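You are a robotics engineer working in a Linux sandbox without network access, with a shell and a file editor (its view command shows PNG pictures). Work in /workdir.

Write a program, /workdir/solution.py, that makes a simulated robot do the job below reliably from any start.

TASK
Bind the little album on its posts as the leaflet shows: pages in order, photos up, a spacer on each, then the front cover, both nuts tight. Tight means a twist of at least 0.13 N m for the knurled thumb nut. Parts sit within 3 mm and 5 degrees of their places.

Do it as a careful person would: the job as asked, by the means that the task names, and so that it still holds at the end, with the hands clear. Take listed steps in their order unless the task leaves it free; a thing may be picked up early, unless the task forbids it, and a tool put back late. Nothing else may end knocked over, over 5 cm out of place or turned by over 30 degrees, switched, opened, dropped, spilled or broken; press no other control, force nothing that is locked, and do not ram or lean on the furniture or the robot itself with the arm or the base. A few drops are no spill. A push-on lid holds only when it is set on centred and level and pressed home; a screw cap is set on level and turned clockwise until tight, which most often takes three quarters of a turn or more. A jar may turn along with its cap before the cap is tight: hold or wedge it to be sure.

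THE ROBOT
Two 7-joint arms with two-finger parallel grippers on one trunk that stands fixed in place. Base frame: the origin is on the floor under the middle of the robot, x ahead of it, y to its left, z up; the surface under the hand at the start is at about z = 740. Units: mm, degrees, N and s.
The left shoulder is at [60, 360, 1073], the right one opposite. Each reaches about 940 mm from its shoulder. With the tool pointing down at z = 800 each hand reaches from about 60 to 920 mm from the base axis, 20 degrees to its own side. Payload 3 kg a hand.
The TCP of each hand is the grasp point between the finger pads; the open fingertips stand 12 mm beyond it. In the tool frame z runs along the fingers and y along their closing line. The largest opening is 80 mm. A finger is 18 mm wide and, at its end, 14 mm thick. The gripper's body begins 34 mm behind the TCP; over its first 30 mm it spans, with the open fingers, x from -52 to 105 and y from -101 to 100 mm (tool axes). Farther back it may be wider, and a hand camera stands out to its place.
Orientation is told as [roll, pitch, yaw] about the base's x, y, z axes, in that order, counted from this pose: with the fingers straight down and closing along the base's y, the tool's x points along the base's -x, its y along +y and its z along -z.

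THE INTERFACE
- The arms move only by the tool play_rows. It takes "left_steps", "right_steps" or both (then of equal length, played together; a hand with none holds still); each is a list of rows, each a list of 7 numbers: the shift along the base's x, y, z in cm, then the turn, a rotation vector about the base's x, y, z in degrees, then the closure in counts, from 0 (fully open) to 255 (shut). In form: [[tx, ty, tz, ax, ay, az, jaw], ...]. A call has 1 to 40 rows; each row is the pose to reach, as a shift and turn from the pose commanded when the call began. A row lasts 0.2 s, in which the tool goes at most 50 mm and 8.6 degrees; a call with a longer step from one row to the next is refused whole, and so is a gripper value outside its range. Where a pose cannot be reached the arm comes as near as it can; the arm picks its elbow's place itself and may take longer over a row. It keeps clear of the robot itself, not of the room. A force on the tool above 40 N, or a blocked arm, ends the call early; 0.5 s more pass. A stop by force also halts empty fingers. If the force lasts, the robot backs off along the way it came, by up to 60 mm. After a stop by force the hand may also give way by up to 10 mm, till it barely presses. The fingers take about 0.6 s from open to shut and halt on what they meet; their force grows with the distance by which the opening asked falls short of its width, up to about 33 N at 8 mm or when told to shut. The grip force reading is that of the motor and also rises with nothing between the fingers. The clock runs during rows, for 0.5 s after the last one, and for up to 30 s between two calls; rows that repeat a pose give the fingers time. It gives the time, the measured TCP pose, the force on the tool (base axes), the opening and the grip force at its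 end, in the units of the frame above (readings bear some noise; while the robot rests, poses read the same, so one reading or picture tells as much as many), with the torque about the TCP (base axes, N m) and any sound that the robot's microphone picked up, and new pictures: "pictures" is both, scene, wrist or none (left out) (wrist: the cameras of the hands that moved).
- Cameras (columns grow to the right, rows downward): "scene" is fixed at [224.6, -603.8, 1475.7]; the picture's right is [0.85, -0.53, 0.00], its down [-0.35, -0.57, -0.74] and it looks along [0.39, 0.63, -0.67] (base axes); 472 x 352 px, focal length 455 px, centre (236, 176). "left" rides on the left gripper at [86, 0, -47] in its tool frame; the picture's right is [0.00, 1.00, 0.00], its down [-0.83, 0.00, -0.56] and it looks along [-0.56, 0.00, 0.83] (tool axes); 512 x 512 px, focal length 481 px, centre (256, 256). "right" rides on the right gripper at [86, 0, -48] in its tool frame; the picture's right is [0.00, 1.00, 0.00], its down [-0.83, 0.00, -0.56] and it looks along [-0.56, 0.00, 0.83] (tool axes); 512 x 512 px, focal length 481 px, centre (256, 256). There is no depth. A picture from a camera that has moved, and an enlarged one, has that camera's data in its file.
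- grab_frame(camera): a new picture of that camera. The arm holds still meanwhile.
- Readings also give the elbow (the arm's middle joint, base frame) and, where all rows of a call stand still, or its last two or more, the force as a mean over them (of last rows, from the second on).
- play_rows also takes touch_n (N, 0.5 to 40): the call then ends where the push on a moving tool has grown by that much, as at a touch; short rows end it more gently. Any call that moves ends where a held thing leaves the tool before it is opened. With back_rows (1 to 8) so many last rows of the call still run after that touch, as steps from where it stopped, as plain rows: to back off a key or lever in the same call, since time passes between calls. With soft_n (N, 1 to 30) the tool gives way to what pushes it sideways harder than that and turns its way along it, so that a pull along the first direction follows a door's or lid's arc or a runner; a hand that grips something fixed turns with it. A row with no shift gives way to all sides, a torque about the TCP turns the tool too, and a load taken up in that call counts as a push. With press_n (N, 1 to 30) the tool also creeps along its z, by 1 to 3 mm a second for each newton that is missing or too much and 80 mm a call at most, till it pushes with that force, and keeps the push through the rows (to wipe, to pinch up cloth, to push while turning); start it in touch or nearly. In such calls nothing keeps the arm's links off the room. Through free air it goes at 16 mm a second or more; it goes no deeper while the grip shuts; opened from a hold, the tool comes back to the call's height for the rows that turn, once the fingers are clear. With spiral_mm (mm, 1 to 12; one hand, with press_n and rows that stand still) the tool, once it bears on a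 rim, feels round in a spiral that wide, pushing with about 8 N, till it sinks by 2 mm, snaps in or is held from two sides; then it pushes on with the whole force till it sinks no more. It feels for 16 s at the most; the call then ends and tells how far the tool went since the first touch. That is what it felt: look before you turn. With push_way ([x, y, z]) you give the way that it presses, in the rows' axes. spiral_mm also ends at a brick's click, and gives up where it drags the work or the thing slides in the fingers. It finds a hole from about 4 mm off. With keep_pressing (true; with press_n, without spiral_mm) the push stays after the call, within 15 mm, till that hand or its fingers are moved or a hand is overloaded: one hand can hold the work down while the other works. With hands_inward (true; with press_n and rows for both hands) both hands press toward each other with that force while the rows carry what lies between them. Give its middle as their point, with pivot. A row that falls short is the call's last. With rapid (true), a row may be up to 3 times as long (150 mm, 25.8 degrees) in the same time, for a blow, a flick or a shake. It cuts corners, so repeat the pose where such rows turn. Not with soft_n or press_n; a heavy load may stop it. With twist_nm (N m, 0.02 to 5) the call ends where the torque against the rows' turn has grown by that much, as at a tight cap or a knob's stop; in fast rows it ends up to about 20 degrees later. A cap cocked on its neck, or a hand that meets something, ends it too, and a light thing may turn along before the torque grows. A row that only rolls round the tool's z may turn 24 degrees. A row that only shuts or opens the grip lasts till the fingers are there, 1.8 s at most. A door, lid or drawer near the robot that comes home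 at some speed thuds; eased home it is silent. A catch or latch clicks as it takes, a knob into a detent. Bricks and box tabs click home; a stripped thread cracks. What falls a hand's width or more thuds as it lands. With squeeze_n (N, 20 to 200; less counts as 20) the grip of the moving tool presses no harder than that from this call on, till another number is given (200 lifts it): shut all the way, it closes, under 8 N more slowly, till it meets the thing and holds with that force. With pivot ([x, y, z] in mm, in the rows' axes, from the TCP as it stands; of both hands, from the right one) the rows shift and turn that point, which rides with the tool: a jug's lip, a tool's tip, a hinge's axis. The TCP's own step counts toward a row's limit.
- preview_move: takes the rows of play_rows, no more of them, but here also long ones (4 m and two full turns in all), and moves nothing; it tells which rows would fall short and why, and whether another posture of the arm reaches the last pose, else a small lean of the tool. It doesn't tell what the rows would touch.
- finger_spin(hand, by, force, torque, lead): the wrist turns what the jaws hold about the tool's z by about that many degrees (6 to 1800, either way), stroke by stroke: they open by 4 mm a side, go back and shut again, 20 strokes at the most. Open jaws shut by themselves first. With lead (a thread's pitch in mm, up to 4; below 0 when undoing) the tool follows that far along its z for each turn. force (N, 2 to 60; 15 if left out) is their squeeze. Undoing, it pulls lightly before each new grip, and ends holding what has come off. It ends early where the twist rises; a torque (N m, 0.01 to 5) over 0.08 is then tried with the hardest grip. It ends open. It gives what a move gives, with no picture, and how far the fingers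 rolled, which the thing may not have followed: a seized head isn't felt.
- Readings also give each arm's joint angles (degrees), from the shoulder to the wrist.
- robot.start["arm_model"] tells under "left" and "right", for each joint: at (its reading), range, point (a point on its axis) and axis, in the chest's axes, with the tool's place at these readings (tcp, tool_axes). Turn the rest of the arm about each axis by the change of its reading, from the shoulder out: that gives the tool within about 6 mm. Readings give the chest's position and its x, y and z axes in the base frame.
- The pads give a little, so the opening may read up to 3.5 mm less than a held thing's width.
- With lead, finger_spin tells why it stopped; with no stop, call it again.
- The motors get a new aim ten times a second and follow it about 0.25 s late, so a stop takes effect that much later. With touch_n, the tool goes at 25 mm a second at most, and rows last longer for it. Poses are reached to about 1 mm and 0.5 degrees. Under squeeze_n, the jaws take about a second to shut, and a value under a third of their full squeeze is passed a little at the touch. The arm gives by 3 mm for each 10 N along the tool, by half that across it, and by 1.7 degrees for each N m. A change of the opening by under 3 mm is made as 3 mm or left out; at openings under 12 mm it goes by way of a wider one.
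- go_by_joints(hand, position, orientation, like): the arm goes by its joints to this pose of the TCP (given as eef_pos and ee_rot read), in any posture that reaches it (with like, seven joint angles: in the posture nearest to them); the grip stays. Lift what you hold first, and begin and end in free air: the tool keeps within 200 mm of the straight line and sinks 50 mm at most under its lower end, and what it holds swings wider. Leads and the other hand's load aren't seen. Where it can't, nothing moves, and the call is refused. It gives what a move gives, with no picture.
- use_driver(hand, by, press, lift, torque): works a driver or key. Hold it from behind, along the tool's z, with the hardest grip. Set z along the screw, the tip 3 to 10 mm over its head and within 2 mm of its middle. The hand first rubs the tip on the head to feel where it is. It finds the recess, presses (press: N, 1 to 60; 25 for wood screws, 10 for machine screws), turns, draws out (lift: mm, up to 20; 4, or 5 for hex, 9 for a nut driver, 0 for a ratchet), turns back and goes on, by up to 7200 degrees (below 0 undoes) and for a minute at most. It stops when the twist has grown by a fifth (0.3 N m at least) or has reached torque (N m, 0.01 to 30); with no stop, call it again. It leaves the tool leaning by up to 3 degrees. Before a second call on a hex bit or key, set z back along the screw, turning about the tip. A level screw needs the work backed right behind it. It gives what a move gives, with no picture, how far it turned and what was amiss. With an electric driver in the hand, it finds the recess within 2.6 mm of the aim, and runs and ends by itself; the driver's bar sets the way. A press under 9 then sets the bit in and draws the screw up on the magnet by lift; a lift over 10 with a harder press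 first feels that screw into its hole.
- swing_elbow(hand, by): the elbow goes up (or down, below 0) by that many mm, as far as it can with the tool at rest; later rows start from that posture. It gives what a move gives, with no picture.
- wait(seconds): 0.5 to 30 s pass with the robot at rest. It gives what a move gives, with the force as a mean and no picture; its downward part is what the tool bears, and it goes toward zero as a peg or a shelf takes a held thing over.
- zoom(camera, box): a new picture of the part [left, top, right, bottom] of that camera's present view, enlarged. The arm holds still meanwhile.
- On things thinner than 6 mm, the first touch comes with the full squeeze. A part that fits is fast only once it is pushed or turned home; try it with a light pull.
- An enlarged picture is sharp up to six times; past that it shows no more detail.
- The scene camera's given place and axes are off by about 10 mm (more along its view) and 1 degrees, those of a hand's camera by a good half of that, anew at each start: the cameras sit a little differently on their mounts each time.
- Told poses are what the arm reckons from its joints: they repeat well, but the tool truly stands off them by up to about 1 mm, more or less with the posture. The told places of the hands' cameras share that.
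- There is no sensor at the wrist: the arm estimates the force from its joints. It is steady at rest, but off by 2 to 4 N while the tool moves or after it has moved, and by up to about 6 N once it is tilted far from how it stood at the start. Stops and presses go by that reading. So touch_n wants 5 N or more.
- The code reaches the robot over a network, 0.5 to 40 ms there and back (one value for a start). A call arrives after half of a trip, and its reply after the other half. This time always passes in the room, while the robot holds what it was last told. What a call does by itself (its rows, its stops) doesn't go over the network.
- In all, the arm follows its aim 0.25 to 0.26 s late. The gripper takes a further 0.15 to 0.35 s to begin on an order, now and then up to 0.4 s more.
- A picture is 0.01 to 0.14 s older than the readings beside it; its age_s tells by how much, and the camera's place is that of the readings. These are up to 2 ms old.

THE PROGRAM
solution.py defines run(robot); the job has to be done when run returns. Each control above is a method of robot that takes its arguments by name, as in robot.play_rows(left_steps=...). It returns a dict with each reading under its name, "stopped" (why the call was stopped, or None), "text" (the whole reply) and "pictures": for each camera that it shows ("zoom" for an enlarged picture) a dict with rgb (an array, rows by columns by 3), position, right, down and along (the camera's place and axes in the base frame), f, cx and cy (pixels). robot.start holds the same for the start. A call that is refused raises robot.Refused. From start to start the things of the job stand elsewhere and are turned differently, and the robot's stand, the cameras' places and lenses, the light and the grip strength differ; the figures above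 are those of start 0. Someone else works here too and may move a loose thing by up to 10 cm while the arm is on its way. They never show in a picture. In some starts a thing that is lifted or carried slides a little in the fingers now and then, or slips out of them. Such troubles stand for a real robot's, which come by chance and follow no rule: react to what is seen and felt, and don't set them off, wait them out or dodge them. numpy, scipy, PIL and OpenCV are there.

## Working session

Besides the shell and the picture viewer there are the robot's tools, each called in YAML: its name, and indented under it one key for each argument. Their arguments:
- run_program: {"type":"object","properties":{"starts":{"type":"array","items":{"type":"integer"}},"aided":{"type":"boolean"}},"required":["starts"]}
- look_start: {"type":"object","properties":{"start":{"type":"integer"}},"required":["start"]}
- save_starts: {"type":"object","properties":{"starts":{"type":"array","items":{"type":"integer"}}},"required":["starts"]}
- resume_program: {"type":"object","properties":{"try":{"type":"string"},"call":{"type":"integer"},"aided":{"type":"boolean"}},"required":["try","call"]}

Start 0 reads:
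t: 0.0
left_eef_pos: [548.9, 221.9, 1008.2]
left_ee_rot: [0.0, 0.0, 0.0]
left_ft_force: [0.0, 0.0, 0.0]
left_torque: [0.0, 0.0, 0.0]
left_width: 80.0
left_grip_force: 0.0
left_joint angles: [10.6, -2.3, 5.2, 131.2, 0.3, 51.1, 15.5]
left_elbow: [126.9, 340.0, 1392.1]
right_eef_pos: [627.2, -233.0, 1100.4]
right_ee_rot: [0.0, 0.0, 0.0]
right_ft_force: [0.0, 0.0, 0.0]
right_torque: [0.0, 0.0, 0.0]
right_width: 80.0
right_grip_force: 0.1
right_joint angles: [7.9, 4.6, 4.9, 108.4, -0.4, 67.1, 12.9]
right_elbow: [165.0, -338.1, 1381.1]
chest position: [-0.2, -0.2, 1073.2]
chest axes: [[1.0, 0.0004, 0.0], [-0.0004, 1.0, 0.0], [0.0, 0.0, 1.0]]
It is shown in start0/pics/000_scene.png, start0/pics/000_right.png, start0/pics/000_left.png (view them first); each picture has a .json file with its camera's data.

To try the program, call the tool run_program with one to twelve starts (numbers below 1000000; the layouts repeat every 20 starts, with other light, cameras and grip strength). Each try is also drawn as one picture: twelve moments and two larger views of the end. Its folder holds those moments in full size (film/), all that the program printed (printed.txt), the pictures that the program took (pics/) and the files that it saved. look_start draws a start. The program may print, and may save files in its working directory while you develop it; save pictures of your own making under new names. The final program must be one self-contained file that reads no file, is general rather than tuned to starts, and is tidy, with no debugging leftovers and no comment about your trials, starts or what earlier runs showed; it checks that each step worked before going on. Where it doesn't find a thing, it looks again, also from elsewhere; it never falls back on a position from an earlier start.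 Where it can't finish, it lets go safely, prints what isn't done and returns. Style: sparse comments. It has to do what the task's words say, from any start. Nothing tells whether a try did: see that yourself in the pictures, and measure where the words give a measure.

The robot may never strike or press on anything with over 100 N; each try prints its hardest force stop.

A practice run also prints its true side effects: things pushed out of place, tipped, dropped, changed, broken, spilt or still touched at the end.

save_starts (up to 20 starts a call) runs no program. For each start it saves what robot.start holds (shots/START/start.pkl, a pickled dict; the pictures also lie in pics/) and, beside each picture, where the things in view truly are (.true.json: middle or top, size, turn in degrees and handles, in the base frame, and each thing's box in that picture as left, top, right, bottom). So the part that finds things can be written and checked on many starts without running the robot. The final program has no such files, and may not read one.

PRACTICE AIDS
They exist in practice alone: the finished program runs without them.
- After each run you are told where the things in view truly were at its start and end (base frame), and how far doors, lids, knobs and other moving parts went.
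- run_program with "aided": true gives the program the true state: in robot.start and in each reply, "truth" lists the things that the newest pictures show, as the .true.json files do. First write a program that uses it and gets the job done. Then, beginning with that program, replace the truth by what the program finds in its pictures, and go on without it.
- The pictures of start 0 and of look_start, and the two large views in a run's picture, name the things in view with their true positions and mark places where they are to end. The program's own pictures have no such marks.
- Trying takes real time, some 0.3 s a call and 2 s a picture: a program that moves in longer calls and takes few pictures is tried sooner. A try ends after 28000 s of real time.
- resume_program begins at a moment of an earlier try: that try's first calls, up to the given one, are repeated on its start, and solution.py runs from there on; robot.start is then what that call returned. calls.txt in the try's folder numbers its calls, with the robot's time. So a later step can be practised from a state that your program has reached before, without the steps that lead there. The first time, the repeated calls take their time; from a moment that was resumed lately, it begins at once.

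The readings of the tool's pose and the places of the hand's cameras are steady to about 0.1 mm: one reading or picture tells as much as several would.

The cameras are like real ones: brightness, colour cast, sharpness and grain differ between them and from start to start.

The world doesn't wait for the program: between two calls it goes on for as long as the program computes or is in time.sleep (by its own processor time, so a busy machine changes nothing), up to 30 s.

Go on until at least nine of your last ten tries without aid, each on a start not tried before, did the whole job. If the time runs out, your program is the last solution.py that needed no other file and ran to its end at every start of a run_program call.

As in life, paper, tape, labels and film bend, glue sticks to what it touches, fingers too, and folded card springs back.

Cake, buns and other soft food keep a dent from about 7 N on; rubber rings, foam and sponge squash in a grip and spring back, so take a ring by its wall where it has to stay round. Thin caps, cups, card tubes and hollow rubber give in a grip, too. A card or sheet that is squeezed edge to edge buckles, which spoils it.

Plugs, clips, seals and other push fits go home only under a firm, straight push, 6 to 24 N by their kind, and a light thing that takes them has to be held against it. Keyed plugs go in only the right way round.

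```bash
cd /workdir; ls -laR . | head -50; cat start0/pics/*.json; nproc; free -g; python3 -V
```

```text
.:
total 16
drwxr-xr-x  4 agent agent 4096 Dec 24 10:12 .
drwxr-xr-x 22 root  root  4096 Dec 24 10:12 ..
drwxr-xr-x  2 agent agent 4096 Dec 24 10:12 pics
drwxr-xr-x  3 agent agent 4096 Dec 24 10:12 start0

./pics:
total 8
drwxr-xr-x 2 agent agent 4096 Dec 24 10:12 .
drwxr-xr-x 4 agent agent 4096 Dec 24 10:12 ..

./start0:
total 12
drwxr-xr-x 3 agent agent 4096 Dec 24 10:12 .
drwxr-xr-x 4 agent agent 4096 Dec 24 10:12 ..
drwxr-xr-x 2 agent agent 4096 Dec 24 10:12 pics

./start0/pics:
total 1060
drwxr-xr-x 2 agent agent   4096 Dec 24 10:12 .
drwxr-xr-x 3 agent agent   4096 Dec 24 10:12 ..
-rw-r--r-- 1 agent agent    193 Jan  1  1970 000_left.json
-rw-r--r-- 1 agent agent 383493 Jan  1  1970 000_left.png
-rw-r--r-- 1 agent agent    192 Jan  1  1970 000_right.json
-rw-r--r-- 1 agent agent 369038 Jan  1  1970 000_right.png
-rw-r--r-- 1 agent agent    196 Jan  1  1970 000_scene.json
-rw-r--r-- 1 agent agent 303174 Jan  1  1970 000_scene.png
{"position": [463.7, 221.7, 1055.3], "right": [0.0008, 1.0, 0.0008], "down": [0.8266, -0.0012, 0.5628], "along": [0.5628, 0.0001, -0.8266], "f": 480.7, "cx": 256.0, "cy": 256.0, "age_s": 0.045}{"position": [542.0, -233.3, 1148.5], "right": [-0.0001, 1.0, 0.0008], "down": [0.827, -0.0004, 0.5622], "along": [0.5622, 0.0007, -0.827], "f": 480.7, "cx": 256.0, "cy": 256.0, "age_s": 0.03}{"position": [224.6, -603.8, 1475.7], "right": [0.8479, -0.5302, 0.0], "down": [-0.3542, -0.5664, -0.7441], "along": [0.3945, 0.6309, -0.668], "f": 455.3, "cx": 236.0, "cy": 176.0, "age_s": 0.062}2
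               total        used        free      shared  buff/cache   available
Mem:               3           0           3           0           0           3
Swap:              0           0           0
Python 3.13.15
```

View /workdir/start0/pics/000_scene.png

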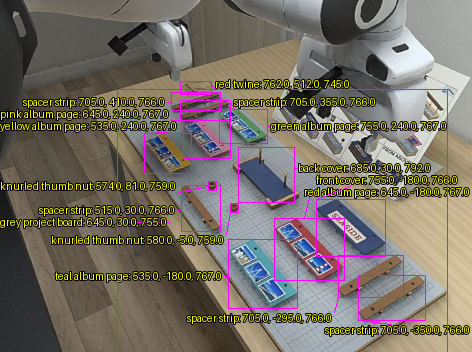

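View /workdir/start0/pics/000_right.png

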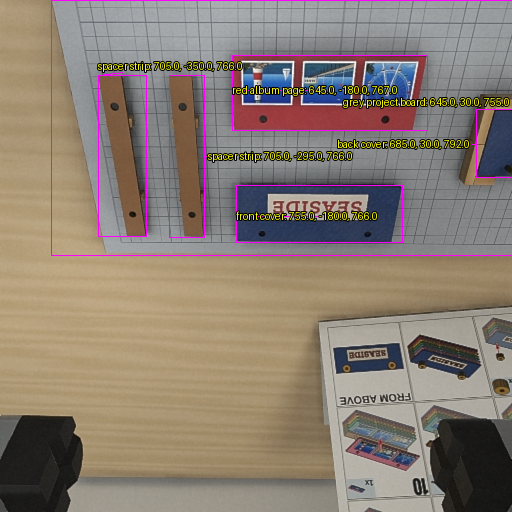

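View /workdir/start0/pics/000_left.png

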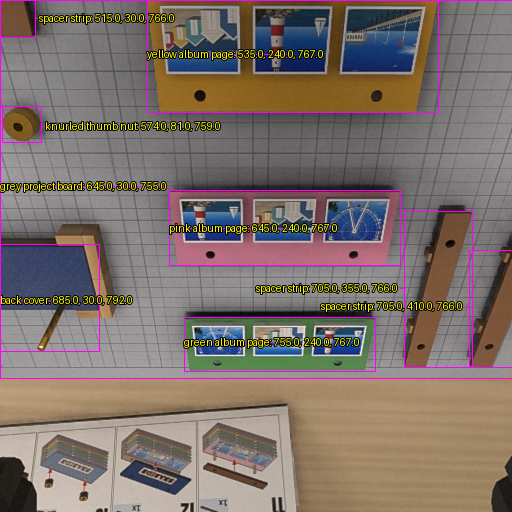

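save_starts:
  starts: [0,1,2,3,4,5,6,7,8,9,10,11,12,13,14,15,16,17,18,19]

```text
shots/0: start.pkl, pics/000_scene.true.json, pics/000_right.true.json, pics/000_left.true.json
shots/1: start.pkl, pics/000_scene.true.json, pics/000_right.true.json, pics/000_left.true.json
shots/2: start.pkl, pics/000_scene.true.json, pics/000_right.true.json, pics/000_left.true.json
shots/3: start.pkl, pics/000_scene.true.json, pics/000_right.true.json, pics/000_left.true.json
shots/4: start.pkl, pics/000_scene.true.json, pics/000_right.true.json, pics/000_left.true.json
shots/5: start.pkl, pics/000_scene.true.json, pics/000_right.true.json, pics/000_left.true.json
shots/6: start.pkl, pics/000_scene.true.json, pics/000_right.true.json, pics/000_left.true.json
shots/7: start.pkl, pics/000_scene.true.json, pics/000_right.true.json, pics/000_left.true.json
shots/8: start.pkl, pics/000_scene.true.json, pics/000_right.true.json, pics/000_left.true.json
shots/9: start.pkl, pics/000_scene.true.json, pics/000_right.true.json, pics/000_left.true.json
shots/10: start.pkl, pics/000_scene.true.json, pics/000_right.true.json, pics/000_left.true.json
shots/11: start.pkl, pics/000_scene.true.json, pics/000_right.true.json, pics/000_left.true.json
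shots/12: start.pkl, pics/000_scene.true.json, pics/000_right.true.json, pics/000_left.true.json
shots/13: start.pkl, pics/000_scene.true.json, pics/000_right.true.json, pics/000_left.true.json
shots/14: start.pkl, pics/000_scene.true.json, pics/000_right.true.json, pics/000_left.true.json
shots/15: start.pkl, pics/000_scene.true.json, pics/000_right.true.json, pics/000_left.true.json
shots/16: start.pkl, pics/000_scene.true.json, pics/000_right.true.json, pics/000_left.true.json
shots/17: start.pkl, pics/000_scene.true.json, pics/000_right.true.json, pics/000_left.true.json
shots/18: start.pkl, pics/000_scene.true.json, pics/000_right.true.json, pics/000_left.true.json
shots/19: start.pkl, pics/000_scene.true.json, pics/000_right.true.json, pics/000_left.true.json
```

look_start:
  start: 1

```text
t: 0.0
left_eef_pos: [407.1, 52.1, 1089.1]
left_ee_rot: [0.0, 0.0, 0.0]
left_ft_force: [0.0, 0.0, 0.0]
left_torque: [0.0, 0.0, 0.0]
left_width: 80.0
left_grip_force: 0.1
left_joint angles: [31.8, -15.3, 9.2, 132.5, 2.7, 62.6, 39.4]
left_elbow: [49.0, 351.1, 1399.0]
right_eef_pos: [575.4, -364.4, 1044.5]
right_ee_rot: [0.0, -0.1, 0.1]
right_ft_force: [0.0, 0.0, 0.0]
right_torque: [0.0, 0.0, 0.0]
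right_width: 80.0
right_grip_force: 0.1
right_joint angles: [-0.7, -3.8, 0.2, 127.2, 0.0, 56.6, -0.6]
right_elbow: [121.0, -359.8, 1394.1]
chest position: [-0.1, -0.0, 1073.1]
chest axes: [[1.0, 0.0004, 0.0], [-0.0004, 1.0, 0.0], [0.0, 0.0, 1.0]]
pictures: runs/002_start1/pics/000_scene.png, runs/002_start1/pics/000_right.png, runs/002_start1/pics/000_left.png
```

```bash
cd /workdir; ls -la shots/0 shots/0/pics; cat shots/0/pics/000_scene.true.json; python3 -c "
import pickle
s=pickle.load(open('shots/0/start.pkl','rb'))
for k,v in s.items():
    if k=='pictures':
        for c,p in v.items(): print(c,{a:(b if a!='rgb' else b.shape) for a,b in p.items()})
    else: print(k,v)
"
```

```text
shots/0:
total 2040
drwxr-xr-x  3 agent agent    4096 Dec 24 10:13 .
drwxr-xr-x 22 agent agent    4096 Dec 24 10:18 ..
drwxr-xr-x  2 agent agent    4096 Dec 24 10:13 pics
-rw-r--r--  1 agent agent 2075859 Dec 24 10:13 start.pkl

shots/0/pics:
total 1068
drwxr-xr-x 2 agent agent   4096 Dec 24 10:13 .
drwxr-xr-x 3 agent agent   4096 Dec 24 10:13 ..
-rw-r--r-- 1 agent agent    193 Jan  1  1970 000_left.json
-rw-r--r-- 1 agent agent 389305 Jan  1  1970 000_left.png
-rw-r--r-- 1 agent agent   2603 Jan  1  1970 000_left.true.json
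-rw-r--r-- 1 agent agent    192 Jan  1  1970 000_right.json
-rw-r--r-- 1 agent agent 379888 Jan  1  1970 000_right.png
-rw-r--r-- 1 agent agent   2527 Jan  1  1970 000_right.true.json
-rw-r--r-- 1 agent agent    196 Jan  1  1970 000_scene.json
-rw-r--r-- 1 agent agent 284820 Jan  1  1970 000_scene.png
-rw-r--r-- 1 agent agent   2820 Jan  1  1970 000_scene.true.json
{"time_s": 0.0, "things": [{"name": "red album page", "centre": [645.0, -180.0, 767.0], "size": [148.0, 58.0, 7.0], "yaw": -90.0, "tilt": 0, "foot_top_z": [764.0, 771.0], "box": [274, 218, 344, 280]}, {"name": "spacer strip", "centre": [705.0, 355.0, 766.0], "size": [148.0, 18.0, 4.0], "yaw": 0.0, "tilt": 0, "foot_top_z": [764.0, 768.0], "box": [180, 100, 230, 120]}, {"name": "yellow album page", "centre": [535.0, 240.0, 767.0], "size": [148.0, 58.0, 7.0], "yaw": -90.0, "tilt": 0, "foot_top_z": [764.0, 771.0], "box": [144, 133, 191, 173]}, {"name": "spacer strip", "centre": [705.0, 410.0, 766.0], "size": [148.0, 18.0, 4.0], "yaw": 0.0, "tilt": 0, "foot_top_z": [764.0, 768.0], "box": [171, 92, 220, 110]}, {"name": "green album page", "centre": [755.0, 240.0, 767.0], "size": [148.0, 58.0, 7.0], "yaw": -90.0, "tilt": 0, "foot_top_z": [764.0, 771.0], "box": [219, 109, 267, 143]}, {"name": "spacer strip", "centre": [705.0, -295.0, 766.0], "size": [148.0, 18.0, 4.0], "yaw": 0.0, "tilt": 0, "foot_top_z": [764.0, 768.0], "box": [338, 255, 403, 297]}, {"name": "teal album page", "centre": [535.0, -180.0, 767.0], "size": [148.0, 58.0, 7.0], "yaw": -90.0, "tilt": 0, "foot_top_z": [764.0, 771.0], "box": [228, 239, 297, 308]}, {"name": "spacer strip", "centre": [705.0, -350.0, 766.0], "size": [148.0, 18.0, 4.0], "yaw": 0.0, "tilt": 0, "foot_top_z": [764.0, 768.0], "box": [358, 275, 425, 320]}, {"name": "pink album page", "centre":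 [645.0, 240.0, 767.0], "size": [148.0, 58.0, 7.0], "yaw": -90.0, "tilt": 0, "foot_top_z": [764.0, 771.0], "box": [183, 120, 230, 158]}, {"name": "spacer strip", "centre": [515.0, 30.0, 766.0], "size": [148.0, 18.0, 4.0], "yaw": -90.0, "tilt": 0, "foot_top_z": [764.0, 768.0], "box": [181, 185, 220, 231]}, {"name": "front cover", "centre": [755.0, -180.0, 766.0], "size": [148.0, 58.0, 4.0], "yaw": -90.0, "tilt": 0, "foot_top_z": [764.0, 768.0], "box": [316, 199, 385, 256]}, {"name": "knurled thumb nut", "centre": [574.0, 81.0, 759.0], "size": [18.0, 18.0, 11.0], "yaw": -144.0, "tilt": 0, "foot_top_z": [754.0, 765.0], "box": [208, 181, 216, 190]}, {"name": "knurled thumb nut", "centre": [580.0, -5.0, 759.0], "size": [18.0, 18.0, 11.0], "yaw": -90.0, "tilt": 0, "foot_top_z": [754.0, 765.0], "box": [230, 203, 238, 212]}, {"name": "back cover", "centre": [685.0, 30.0, 792.0], "size": [148.0, 58.0, 52.0], "yaw": -90.0, "tilt": 0, "foot_top_z": [766.0, 818.0], "box": [238, 147, 294, 202]}, {"name": "grey project board", "centre": [645.0, 30.0, 755.0], "size": [840.0, 330.0, 30.0], "yaw": -90.0, "tilt": 0, "foot_top_z": [740.0, 769.0], "box": [117, 89, 447, 352]}, {"name": "red twine", "centre": [762.0, 512.0, 745.0], "corners": [[711.0, 529.0, 741.0], [711.0, 495.0, 741.0], [802.0, 499.0, 741.0], [802.0, 526.0, 741.0]], "top_z": 751.0, "box": [180, 81, 211, 94]}]}stopped None
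text t: 0.0
left_eef_pos: [548.9, 221.9, 1008.2]
left_ee_rot: [0.0, 0.0, 0.0]
left_ft_force: [0.0, 0.0, 0.0]
left_torque: [0.0, 0.0, 0.0]
left_width: 80.0
left_grip_force: 0.0
left_joint angles: [10.6, -2.3, 5.2, 131.2, 0.3, 51.1, 15.5]
left_elbow: [126.9, 340.0, 1392.1]
right_eef_pos: [627.2, -233.0, 1100.4]
right_ee_rot: [0.0, 0.0, 0.0]
right_ft_force: [0.0, 0.0, 0.0]
right_torque: [0.0, 0.0, 0.0]
right_width: 80.0
right_grip_force: 0.1
right_joint angles: [7.9, 4.6, 4.9, 108.4, -0.4, 67.1, 12.9]
right_elbow: [165.0, -338.1, 1381.1]
chest position: [-0.2, -0.2, 1073.2]
chest axes: [[1.0, 0.0004, 0.0], [-0.0004, 1.0, 0.0], [0.0, 0.0, 1.0]]
t 0.0
left_eef_pos [548.9, 221.9, 1008.2]
left_ee_rot [0.0, 0.0, 0.0]
left_ft_force [0.0, 0.0, 0.0]
left_torque [0.0, 0.0, 0.0]
left_width 80.0
left_grip_force 0.0
left_joint angles [10.6, -2.3, 5.2, 131.2, 0.3, 51.1, 15.5]
left_elbow [126.9, 340.0, 1392.1]
right_eef_pos [627.2, -233.0, 1100.4]
right_ee_rot [0.0, 0.0, 0.0]
right_ft_force [0.0, 0.0, 0.0]
right_torque [0.0, 0.0, 0.0]
right_width 80.0
right_grip_force 0.1
right_joint angles [7.9, 4.6, 4.9, 108.4, -0.4, 67.1, 12.9]
right_elbow [165.0, -338.1, 1381.1]
chest position [-0.2, -0.2, 1073.2]
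chest axes [[1.0, 0.0004, 0.0], [-0.0004, 1.0, 0.0], [0.0, 0.0, 1.0]]
scene {'position': array([ 224.6, -603.8, 1475.7]), 'right': array([ 0.8479, -0.5302,  0.    ]), 'down': array([-0.3542, -0.5664, -0.7441]), 'along': array([ 0.3945,  0.6309, -0.668 ]), 'f': 455.3, 'cx': 236.0, 'cy': 176.0, 'age_s': 0.062, 'rgb': (352, 472, 3)}
right {'position': array([ 542. , -233.3, 1148.5]), 'right': array([-1.e-04,  1.e+00,  8.e-04]), 'down': array([ 8.270e-01, -4.000e-04,  5.622e-01]), 'along': array([ 5.622e-01,  7.000e-04, -8.270e-01]), 'f': 480.7, 'cx': 256.0, 'cy': 256.0, 'age_s': 0.03, 'rgb': (512, 512, 3)}
left {'position': array([ 463.7,  221.7, 1055.3]), 'right': array([8.e-04, 1.e+00, 8.e-04]), 'down': array([ 0.8266, -0.0012,  0.5628]), 'along': array([ 5.628e-01,  1.000e-04, -8.266e-01]), 'f': 480.7, 'cx': 256.0, 'cy': 256.0, 'age_s': 0.045, 'rgb': (512, 512, 3)}
arm_model {'left': {'at': [10.58, -2.33, 5.19, 131.22, 0.28, 51.08, 15.51], 'range': [[-164.0, 164.0], [-99.0, 99.0], [-164.0, 164.0], [6.0, 174.0], [-164.0, 164.0], [-33.0, 179.0], [-209.0, 119.0]], 'point': [[60.0, 360.0, 0.0], [60.0, 360.0, 0.0], [47.4, 362.4, 315.7], [126.7, 340.0, 319.1], [464.4, 245.3, 142.1], [464.4, 245.3, 142.1], [549.2, 221.7, 35.2]], 'axis': [[0.0, 0.0, -1.0], [0.1835, 0.983, 0.0], [0.0399, -0.0075, -0.9992], [0.2716, 0.9624, 0.0037], [-0.7496, 0.2092, 0.628], [0.2687, 0.9632, -0.0002], [-0.0003, 0.0002, 1.0]], 'slides': [False, False, False, False, False, False, False], 'tcp': [549.2, 221.6, -64.8], 'tool_axes': [[-1.0, 0.0012, -0.0003], [0.0012, 1.0, -0.0002], [0.0003, -0.0002, -1.0]]}, 'right': {'at': [7.89, 4.6, 4.86, 108.38, -0.42, 67.07, 12.91], 'range': [[-164.0, 164.0], [-99.0, 99.0], [-164.0, 164.0], [6.0, 174.0], [-164.0, 164.0], [-33.0, 179.0], [-209.0, 119.0]], 'point':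 [[60.0, -360.0, 0.0], [60.0, -360.0, 0.0], [85.1, -356.5, 315.0], [165.3, -338.4, 308.4], [541.5, -252.9, 234.6], [541.5, -252.9, 234.6], [627.2, -233.2, 127.5]], 'axis': [[0.0, 0.0, 1.0], [-0.1372, 0.9905, 0.0], [0.0794, 0.011, 0.9968], [-0.2204, 0.9754, 0.0068], [0.8976, 0.2055, -0.39], [-0.2232, 0.9748, 0.0], [-0.0005, -0.0001, -1.0]], 'slides': [False, False, False, False, False, False, False], 'tcp': [627.1, -233.3, 27.5], 'tool_axes': [[-1.0, 0.0002, 0.0005], [0.0002, 1.0, -0.0001], [-0.0005, -0.0001, -1.0]]}}
```

```bash
cd /workdir; python3 -c "
from PIL import Image
for k in range(2):
  W=Image.new('RGB',(472*4,352*3))
  for i in range(10):
    W.paste(Image.open(f'shots/{i+10*k}/pics/000_scene.png'),(472*(i%4),352*(i//4)))
  W.save(f'/tmp/sc{k}.png')
"; pip list 2>/dev/null
```

```text
(no output)
```

View /tmp/sc0.png

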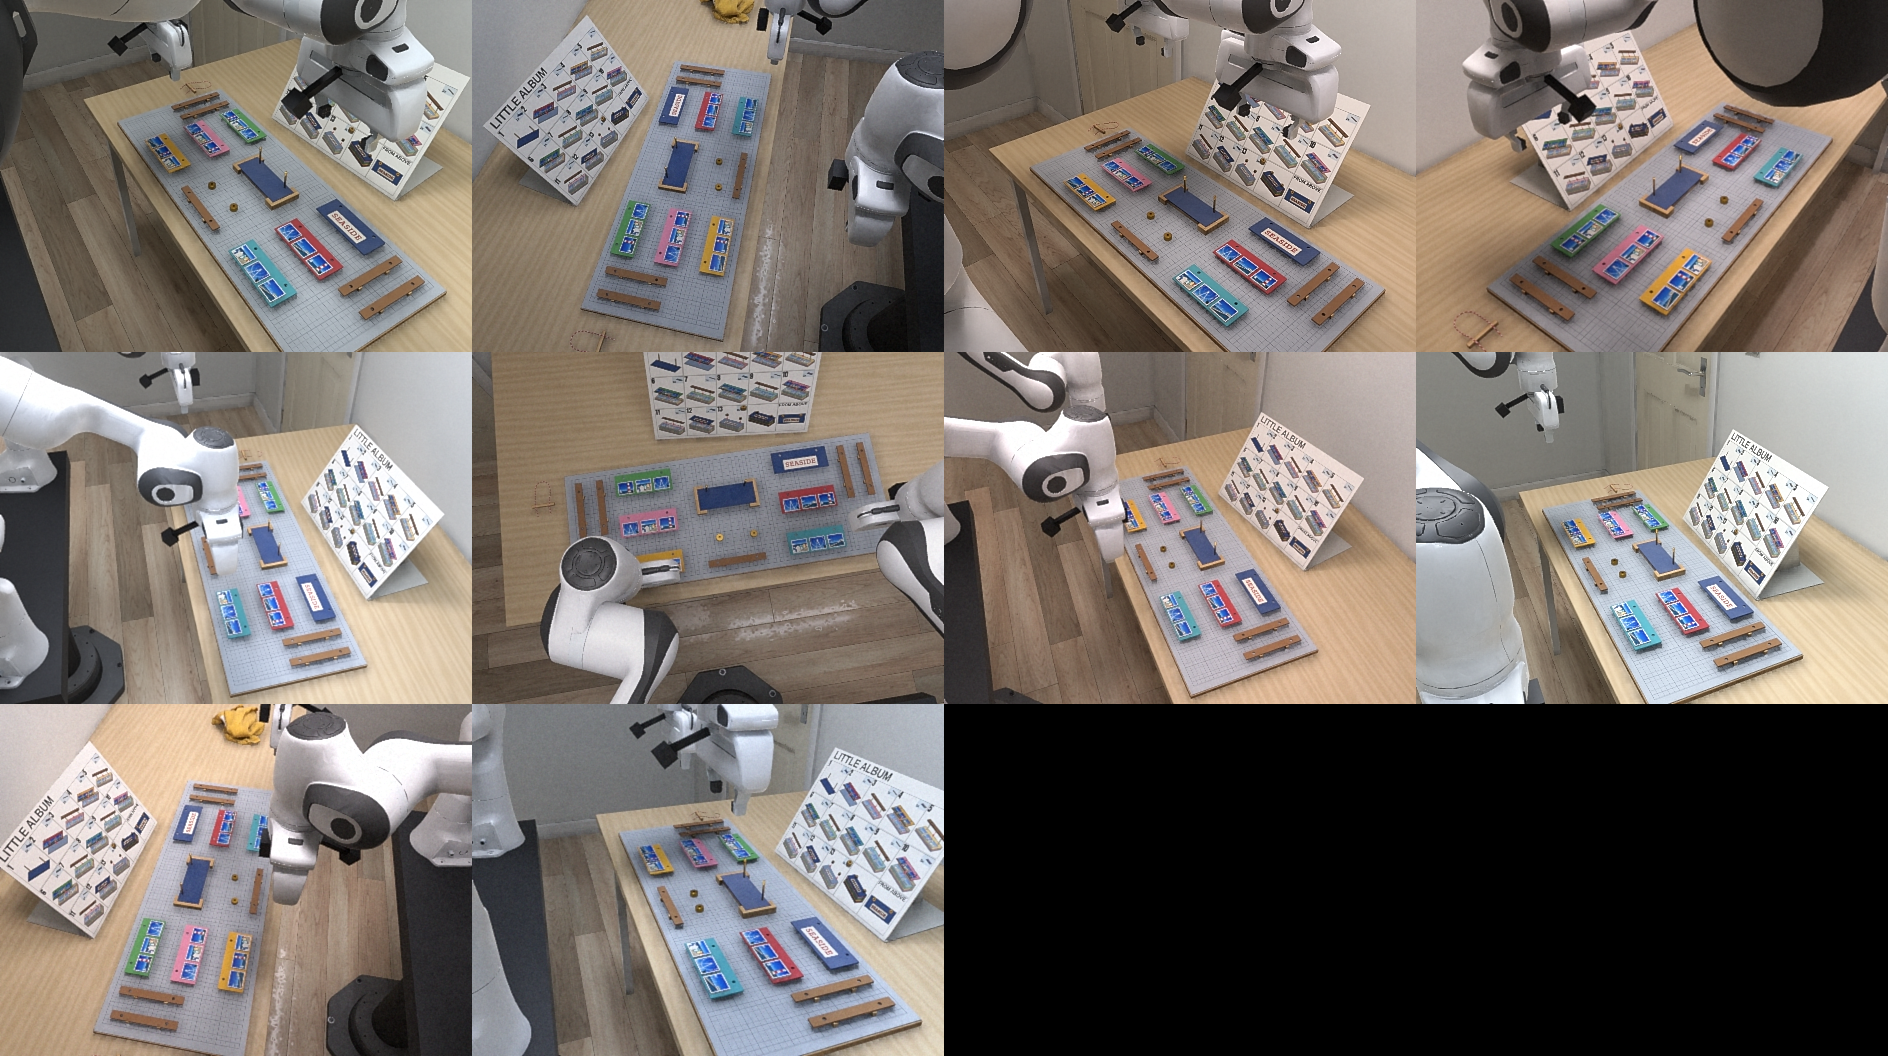

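View /tmp/sc1.png

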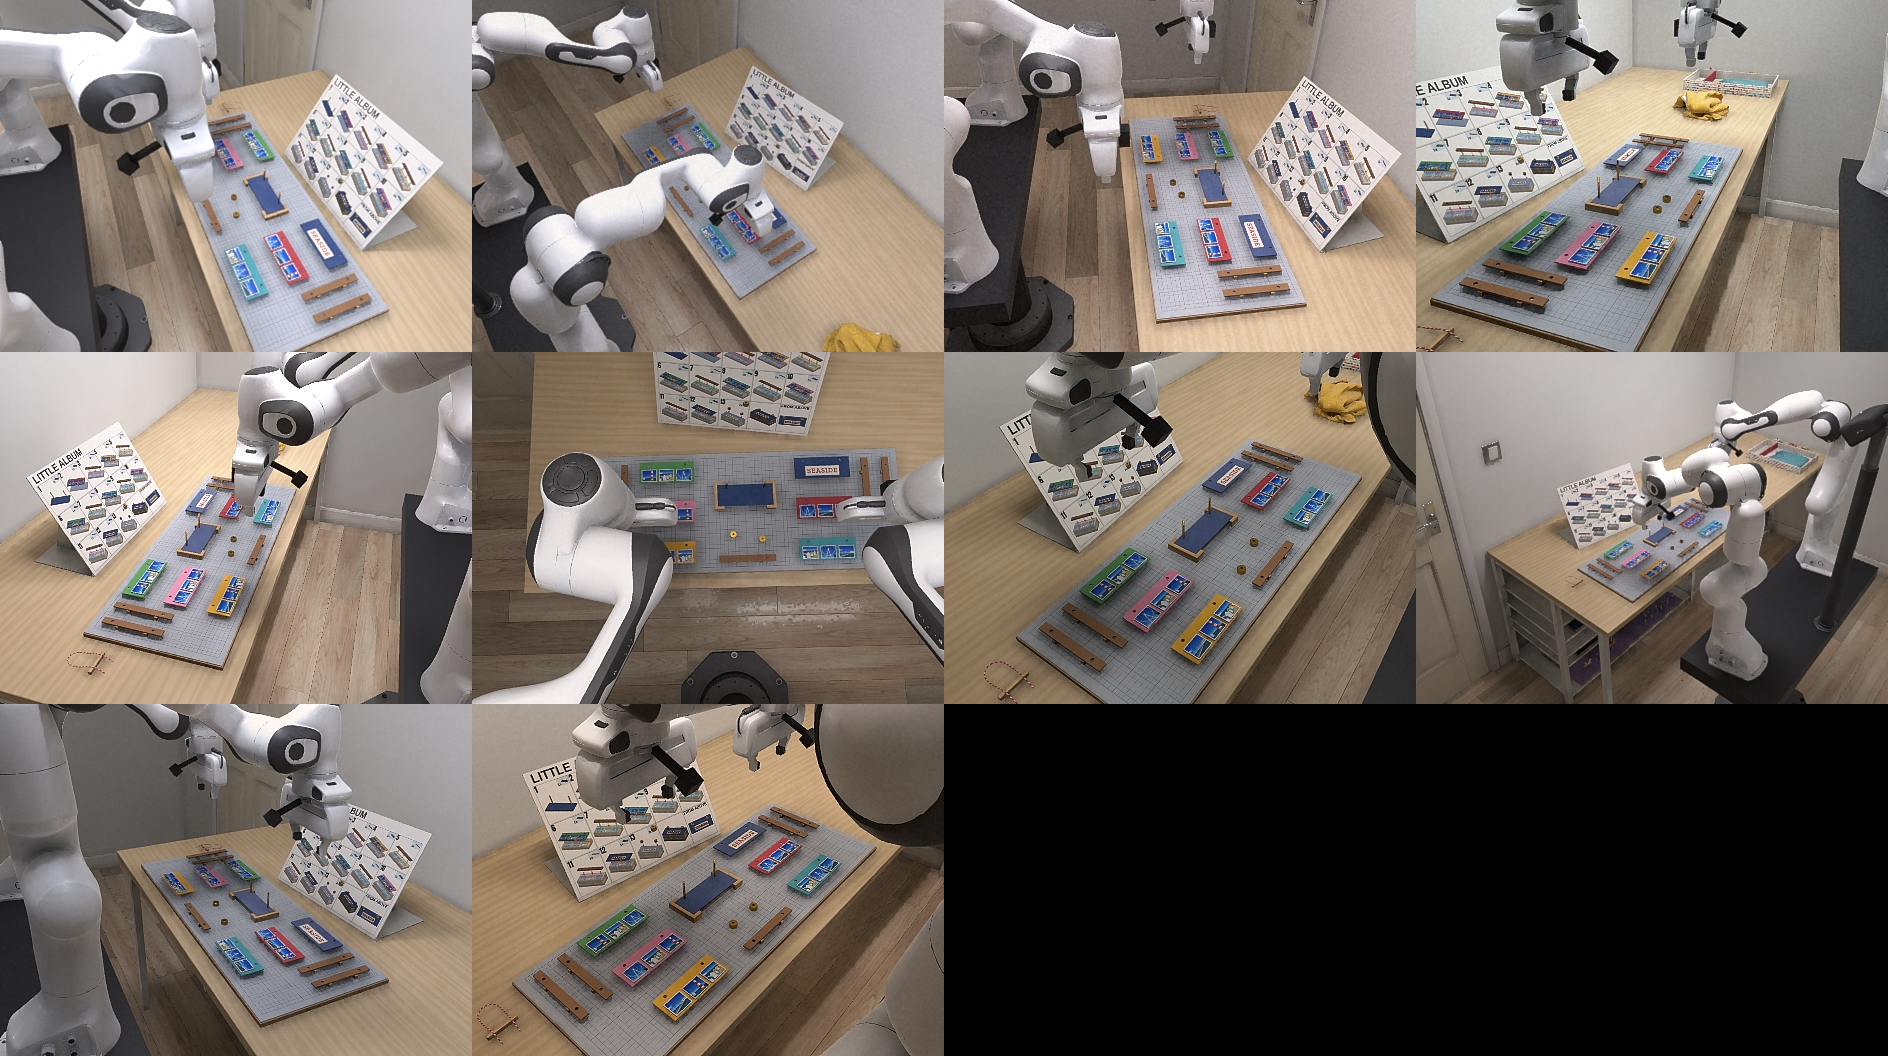

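```bash
cd /workdir; python3 -c "
import json,pickle
for i in range(20):
    th={}
    for c in ['scene','left','right']:
        for t in json.load(open(f'shots/{i}/pics/000_{c}.true.json'))['things']:
            th[(t['name'],tuple(t['centre']))]=t
    s=pickle.load(open(f'shots/{i}/start.pkl','rb'))
    print('---',i,s['left_eef_pos'],s['right_eef_pos'],s['chest position'],s['pictures']['scene']['position'])
    print('; '.join(f\"{k[0].replace(' album page','').replace('knurled thumb ','').replace(' strip','')} {[int(x) for x in k[1]]} {t.get('yaw')}\"+(' T%s'%t['tilt'] if t.get('tilt') else '') for k,t in sorted(th.items())))
"
```

```text
--- 0 [548.9, 221.9, 1008.2] [627.2, -233.0, 1100.4] [-0.2, -0.2, 1073.2] [ 224.6 -603.8 1475.7]
back cover [685, 30, 792] -90.0; front cover [755, -180, 766] -90.0; green [755, 240, 767] -90.0; grey project board [645, 30, 755] -90.0; nut [574, 81, 759] -144.0; nut [580, -5, 759] -90.0; pink [645, 240, 767] -90.0; red [645, -180, 767] -90.0; red twine [762, 512, 745] None; spacer [515, 30, 766] -90.0; spacer [705, -350, 766] 0.0; spacer [705, -295, 766] 0.0; spacer [705, 355, 766] 0.0; spacer [705, 410, 766] 0.0; teal [535, -180, 767] -90.0; yellow [535, 240, 767] -90.0
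--- 1 [407.1, 52.1, 1089.1] [575.4, -364.4, 1044.5] [-0.1, -0.0, 1073.1] [ 565.7  416.5 1648.7]
back cover [785, -170, 792] -90.0; front cover [855, -380, 766] -90.0; green [855, 40, 767] -90.0; grey project board [745, -170, 755] -90.0; nut [665, -123, 759] 16.0; nut [680, -205, 759] -90.0; pink [745, 40, 767] -90.0; red [745, -380, 767] -90.0; spacer [615, -170, 766] -90.0; spacer [805, -550, 766] 0.0; spacer [805, -495, 766] 0.0; spacer [805, 155, 766] 0.0; spacer [805, 210, 766] 0.0; teal [635, -380, 767] -90.0; yellow [635, 40, 767] -90.0
--- 2 [667.7, 105.2, 1096.4] [577.9, -290.8, 1108.1] [-0.1, -0.0, 1073.1] [  55.  -682.5 1451.6]
album leaflet [894, -70, 873] -90.0; back cover [635, -70, 792] -90.0; front cover [705, -280, 766] -90.0; green [705, 140, 767] -90.0; grey project board [595, -70, 755] -90.0; nut [530, -105, 759] -90.0; nut [546, -25, 759] 76.0; pink [595, 140, 767] -90.0; red [595, -280, 767] -90.0; spacer [465, -70, 766] -90.0; spacer [655, -450, 766] 0.0; spacer [655, -395, 766] 0.0; spacer [655, 255, 766] 0.0; spacer [655, 310, 766] 0.0; teal [485, -280, 767] -90.0; yellow [485, 140, 767] -90.0
--- 3 [634.3, 221.2, 1052.0] [553.9, -274.7, 1098.3] [-0.1, -0.0, 1072.9] [ 120.1  622.4 1433.1]
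back cover [585, -70, 792] -90.0; front cover [655, -280, 766] -90.0; green [655, 140, 767] -90.0; grey project board [545, -70, 755] -90.0; nut [469, -25, 759] -79.0; nut [480, -105, 759] -90.0; pink [545, 140, 767] -90.0; red [545, -280, 767] -90.0; red twine [662, 412, 745] None; spacer [415, -70, 766] -90.0; spacer [605, -450, 766] 0.0; spacer [605, -395, 766] 0.0; spacer [605, 255, 766] 0.0; spacer [605, 310, 766] 0.0; teal [435, -280, 767] -90.0; yellow [435, 140, 767] -90.0
--- 4 [557.5, 128.8, 1089.2] [542.8, -413.4, 1028.0] [-0.1, -0.0, 1073.0] [  422.5 -1099.7  1761.2]
back cover [735, -170, 792] -90.0; front cover [805, -380, 766] -90.0; green [805, 40, 767] -90.0; grey project board [695, -170, 755] -90.0; pink [695, 40, 767] -90.0; red [695, -380, 767] -90.0; spacer [565, -170, 766] -90.0; spacer [755, -550, 766] 0.0; spacer [755, -495, 766] 0.0; spacer [755, 155, 766] 0.0; spacer [755, 210, 766] 0.0; teal [585, -380, 767] -90.0; yellow [585, 40, 767] -90.0
--- 5 [522.9, 168.5, 1020.3] [562.9, -355.4, 1030.7] [-0.1, -0.0, 1073.1] [ 430.9   44.1 1830.1]
back cover [735, -70, 792] -90.0; front cover [805, -280, 766] -90.0; green [805, 140, 767] -90.0; grey project board [695, -70, 755] -90.0; nut [627, -124, 759] 14.0; nut [630, -35, 759] -90.0; pink [695, 140, 767] -90.0; red [695, -280, 767] -90.0; spacer [565, -70, 766] -90.0; spacer [755, -450, 766] 0.0; spacer [755, -395, 766] 0.0; spacer [755, 255, 766] 0.0; spacer [755, 310, 766] 0.0; teal [585, -280, 767] -90.0; yellow [585, 140, 767] -90.0
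--- 6 [553.8, 212.0, 1024.6] [471.4, -229.2, 1074.4] [-0.1, -0.1, 1073.0] [ 362.2 -938.8 1723.9]
back cover [785, -20, 792] -90.0; front cover [855, -230, 766] -90.0; green [855, 190, 767] -90.0; grey project board [745, -20, 755] -90.0; nut [680, -55, 759] -90.0; nut [680, 15, 759] -90.0; pink [745, 190, 767] -90.0; red [745, -230, 767] -90.0; spacer [615, -20, 766] -90.0; spacer [805, -400, 766] 0.0; spacer [805, -345, 766] 0.0; spacer [805, 305, 766] 0.0; spacer [805, 360, 766] 0.0; teal [635, -230, 767] -90.0; yellow [635, 190, 767] -90.0
--- 7 [582.9, 172.8, 1054.5] [332.6, -679.4, 1008.9] [-0.0, 0.1, 1073.0] [  359.1 -1021.9  1452.7]
back cover [785, -70, 792] -90.0; front cover [855, -280, 766] -90.0; green [855, 140, 767] -90.0; grey project board [745, -70, 755] -90.0; nut [679, -95, 759] -105.0; nut [680, -35, 759] -90.0; pink [745, 140, 767] -90.0; red [745, -280, 767] -90.0; spacer [615, -70, 766] -90.0; spacer [805, -450, 766] 0.0; spacer [805, -395, 766] 0.0; spacer [805, 255, 766] 0.0; spacer [805, 310, 766] 0.0; teal [635, -280, 767] -90.0; yellow [635, 140, 767] -90.0
--- 8 [504.5, 98.5, 1080.2] [559.1, -297.9, 1077.1] [-0.0, 0.1, 1072.9] [ 532.6  535.3 1622.1]
back cover [735, -70, 792] -90.0; front cover [805, -280, 766] -90.0; green [805, 140, 767] -90.0; grey project board [695, -70, 755] -90.0; nut [617, -29, 759] -117.0; nut [630, -105, 759] -90.0; pink [695, 140, 767] -90.0; red [695, -280, 767] -90.0; spacer [565, -70, 766] -90.0; spacer [755, -450, 766] 0.0; spacer [755, -395, 766] 0.0; spacer [755, 255, 766] 0.0; spacer [755, 310, 766] 0.0; teal [585, -280, 767] -90.0; yellow [585, 140, 767] -90.0
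--- 9 [507.7, 115.7, 1004.0] [460.9, -304.7, 1066.8] [-0.1, -0.0, 1072.9] [ 213.5 -912.3 1301.5]
back cover [585, -120, 792] -90.0; front cover [655, -330, 766] -90.0; green [655, 90, 767] -90.0; grey project board [545, -120, 755] -90.0; nut [473, -145, 759] -72.0; nut [480, -85, 759] -90.0; pink [545, 90, 767] -90.0; red [545, -330, 767] -90.0; red twine [662, 362, 745] None; spacer [415, -120, 766] -90.0; spacer [605, -500, 766] 0.0; spacer [605, -445, 766] 0.0; spacer [605, 205, 766] 0.0; spacer [605, 260, 766] 0.0; teal [435, -330, 767] -90.0; yellow [435, 90, 767] -90.0
--- 10 [585.2, 109.0, 1005.6] [432.4, -291.2, 1100.8] [-0.0, -0.0, 1073.3] [ 354.  -757.1 1568.2]
back cover [685, -120, 792] -90.0; front cover [755, -330, 766] -90.0; green [755, 90, 767] -90.0; grey project board [645, -120, 755] -90.0; nut [580, -155, 759] -90.0; nut [598, -91, 759] 132.0; pink [645, 90, 767] -90.0; red [645, -330, 767] -90.0; spacer [515, -120, 766] -90.0; spacer [705, -500, 766] 0.0; spacer [705, -445, 766] 0.0; spacer [705, 205, 766] 0.0; spacer [705, 260, 766] 0.0; teal [535, -330, 767] -90.0; yellow [535, 90, 767] -90.0
--- 11 [624.6, 272.8, 1098.3] [596.5, -341.3, 1082.0] [0.1, 0.0, 1073.1] [ 145.4 -873.3 2258.3]
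front cover [805, -230, 766] -90.0; green [805, 190, 767] -90.0; pink [695, 190, 767] -90.0; red [695, -230, 767] -90.0; red twine [812, 462, 745] None; spacer [565, -20, 766] -90.0; spacer [755, -400, 766] 0.0; spacer [755, -345, 766] 0.0; spacer [755, 305, 766] 0.0; spacer [755, 360, 766] 0.0; teal [585, -230, 767] -90.0; yellow [585, 190, 767] -90.0
--- 12 [659.4, 39.9, 1073.7] [398.8, -385.1, 1016.1] [-0.0, -0.0, 1073.1] [  410.5 -1227.1  1596. ]
back cover [685, -170, 792] -90.0; front cover [755, -380, 766] -90.0; green [755, 40, 767] -90.0; grey project board [645, -170, 755] -90.0; nut [580, -135, 759] -90.0; nut [596, -194, 759] 65.0; pink [645, 40, 767] -90.0; red [645, -380, 767] -90.0; red twine [762, 312, 745] None; spacer [515, -170, 766] -90.0; spacer [705, -550, 766] 0.0; spacer [705, -495, 766] 0.0; spacer [705, 155, 766] 0.0; spacer [705, 210, 766] 0.0; teal [535, -380, 767] -90.0; yellow [535, 40, 767] -90.0
--- 13 [649.0, 188.4, 1020.4] [529.8, -241.6, 1028.6] [-0.1, -0.0, 1072.9] [ 250.5  825.3 1221.1]
album leaflet [914, 31, 873] -100.0; back cover [635, -20, 792] -90.0; front cover [705, -230, 766] -90.0; green [705, 190, 767] -90.0; grey project board [595, -20, 755] -90.0; nut [527, -38, 759] -170.0; nut [530, 15, 759] -90.0; pink [595, 190, 767] -90.0; red [595, -230, 767] -90.0; spacer [465, -20, 766] -90.0; spacer [655, -400, 766] 0.0; spacer [655, -345, 766] 0.0; spacer [655, 305, 766] 0.0; spacer [655, 360, 766] 0.0; teal [485, -230, 767] -90.0; yellow [485, 190, 767] -90.0
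--- 14 [534.0, 198.7, 1017.6] [610.7, -177.9, 1011.8] [0.0, -0.1, 1073.0] [ 322.9 1095.2 1537.7]
back cover [735, 30, 792] -90.0; front cover [805, -180, 766] -90.0; green [805, 240, 767] -90.0; grey project board [695, 30, 755] -90.0; nut [630, 65, 759] -90.0; nut [644, -6, 759] 46.0; pink [695, 240, 767] -90.0; red [695, -180, 767] -90.0; spacer [565, 30, 766] -90.0; spacer [755, -350, 766] 0.0; spacer [755, -295, 766] 0.0; spacer [755, 355, 766] 0.0; spacer [755, 410, 766] 0.0; teal [585, -180, 767] -90.0; yellow [585, 240, 767] -90.0
--- 15 [614.9, 231.3, 1086.6] [619.7, -264.9, 1028.6] [0.1, 0.1, 1073.1] [ 474.6   60.3 1837.3]
back cover [735, -20, 792] -90.0; front cover [805, -230, 766] -90.0; green [805, 190, 767] -90.0; grey project board [695, -20, 755] -90.0; nut [616, -61, 759] 178.0; nut [630, 15, 759] -90.0; pink [695, 190, 767] -90.0; red [695, -230, 767] -90.0; spacer [565, -20, 766] -90.0; spacer [755, -400, 766] 0.0; spacer [755, -345, 766] 0.0; spacer [755, 305, 766] 0.0; spacer [755, 360, 766] 0.0; teal [585, -230, 767] -90.0; yellow [585, 190, 767] -90.0
--- 16 [586.3, 184.1, 1092.1] [467.8, -316.8, 1052.5] [0.1, 0.0, 1072.9] [ 158.7  589.1 1469.1]
back cover [585, -70, 792] -90.0; front cover [655, -280, 766] -90.0; green [655, 140, 767] -90.0; grey project board [545, -70, 755] -90.0; nut [461, -20, 759] 21.0; nut [480, -105, 759] -90.0; pink [545, 140, 767] -90.0; red [545, -280, 767] -90.0; red twine [662, 412, 745] None; spacer [415, -70, 766] -90.0; spacer [605, -450, 766] 0.0; spacer [605, -395, 766] 0.0; spacer [605, 255, 766] 0.0; spacer [605, 310, 766] 0.0; teal [435, -280, 767] -90.0; yellow [435, 140, 767] -90.0
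--- 17 [537.0, 210.8, 1019.7] [574.7, -332.0, 1082.8] [-0.1, 0.1, 1073.1] [-528.6 1464.1 2081.4]
back cover [685, -20, 792] -90.0; front cover [755, -230, 766] -90.0; green [755, 190, 767] -90.0; grey project board [645, -20, 755] -90.0; pink [645, 190, 767] -90.0; red [645, -230, 767] -90.0; red twine [762, 462, 745] None; spacer [515, -20, 766] -90.0; spacer [705, -400, 766] 0.0; spacer [705, -345, 766] 0.0; spacer [705, 305, 766] 0.0; spacer [705, 360, 766] 0.0; teal [535, -230, 767] -90.0; yellow [535, 190, 767] -90.0
--- 18 [535.5, 131.6, 1047.6] [577.3, -326.4, 1046.5] [0.0, 0.2, 1072.9] [    2.5 -1126.3  1428. ]
album leaflet [869, -124, 873] -84.0; back cover [585, -70, 792] -90.0; front cover [655, -280, 766] -90.0; green [655, 140, 767] -90.0; grey project board [545, -70, 755] -90.0; nut [473, -120, 759] 19.0; nut [493, -19, 759] 51.0; pink [545, 140, 767] -90.0; red [545, -280, 767] -90.0; spacer [415, -70, 766] -90.0; spacer [605, -450, 766] 0.0; spacer [605, -395, 766] 0.0; spacer [605, 255, 766] 0.0; spacer [605, 310, 766] 0.0; teal [435, -280, 767] -90.0; yellow [435, 140, 767] -90.0
--- 19 [534.4, 215.2, 1104.5] [572.7, -158.7, 1026.1] [-0.0, -0.1, 1072.9] [  38.5  628.7 1501.9]
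album leaflet [858, 1, 873] -100.0; back cover [585, 30, 792] -90.0; front cover [655, -180, 766] -90.0; green [655, 240, 767] -90.0; grey project board [545, 30, 755] -90.0; nut [480, -5, 759] -90.0; nut [480, 65, 759] -90.0; pink [545, 240, 767] -90.0; red [545, -180, 767] -90.0; spacer [415, 30, 766] -90.0; spacer [605, -350, 766] 0.0; spacer [605, -295, 766] 0.0; spacer [605, 355, 766] 0.0; spacer [605, 410, 766] 0.0; teal [435, -180, 767] -90.0; yellow [435, 240, 767] -90.0
```

```bash
mkdir -p /workdir/dev; cd /workdir; cat > dev/base.py <<'EOF'
import numpy as np, cv2, pickle
from scipy.spatial.transform import Rotation as Rot

def rot(rpy):
    return Rot.from_euler('xyz', rpy, degrees=True)

class Arms:
    def __init__(s, robot):
        s.r = robot
        s.last = robot.start
        s.jaw = {h: int(round(255*(80-robot.start[h+'_width'])/80)) for h in ('left','right')}
    def pos(s, h): return np.array(s.last[h+'_eef_pos'], float)
    def ori(s, h): return rot(s.last[h+'_ee_rot'])
    def go(s, h, p, rpy=None, jaw=None, step=40., hold=1, **kw):
        p0, r0 = s.pos(h), s.ori(h)
        d = np.array(p, float)-p0
        w = np.zeros(3) if rpy is None else (rot(rpy)*r0.inv()).as_rotvec(degrees=True)
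        if jaw is not None: s.jaw[h] = jaw
        n = int(max(1, np.ceil(np.linalg.norm(d)/step), np.ceil(np.linalg.norm(w)/8)))
        rows = [[*(d*k/n/10), *(w*k/n), s.jaw[h]] for k in range(1, n+1)]
        rows += [rows[-1]]*hold
        rows = [[float(x) for x in r] for r in rows]
        s.last = s.r.play_rows(**{h+'_steps': rows}, **kw)
        if s.last['stopped']: print('stopped', s.last['stopped'])
        return s.last
EOF
cat dev/base.py > solution.py; cat >> solution.py <<'EOF'

def run(robot):
    a = Arms(robot)
    T = {}
    for t in robot.start['truth']:
        print(t)
        T.setdefault(t['name'], t)
    b = np.array(T['back cover']['centre'])
    a.go('left', [450, 400, 1050], [0,0,0])
    r = a.go('right', [b[0]+30, b[1], 1080], [0,-25,0], pictures='wrist')
    print(r['text']); print(r.get('truth'))
    r = robot.zoom(camera='right', box=[0,0,256,256]); print(r['text']); print(r.keys(), {k:(v if k!='rgb' else v.shape) for k,v in r['pictures']['zoom'].items()})
    for bx in ([256,0,512,256],[0,256,256,512],[256,256,512,512]):
        robot.zoom(camera='right', box=bx)
    r = a.go('right', [b[0]-10, b[1], 900], [0,0,0], pictures='wrist')
    r = a.go('right', [b[0]-60, b[1], 860], [0,0,0], pictures='wrist')
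    r = a.go('right', [b[0]-130, b[1], 850], [0,0,0], pictures='wrist')
    r = a.go('right', [b[0]-60, b[1]-210, 860], [0,0,0], pictures='wrist')
    r = a.go('right', [b[0]+20, b[1]-350, 860], [0,0,0], pictures='wrist')
    r = a.go('right', [b[0], b[1]-100, 860], [0,0,90], pictures='wrist')
    print(r['text'])
EOF
```

```text
(no output)
```

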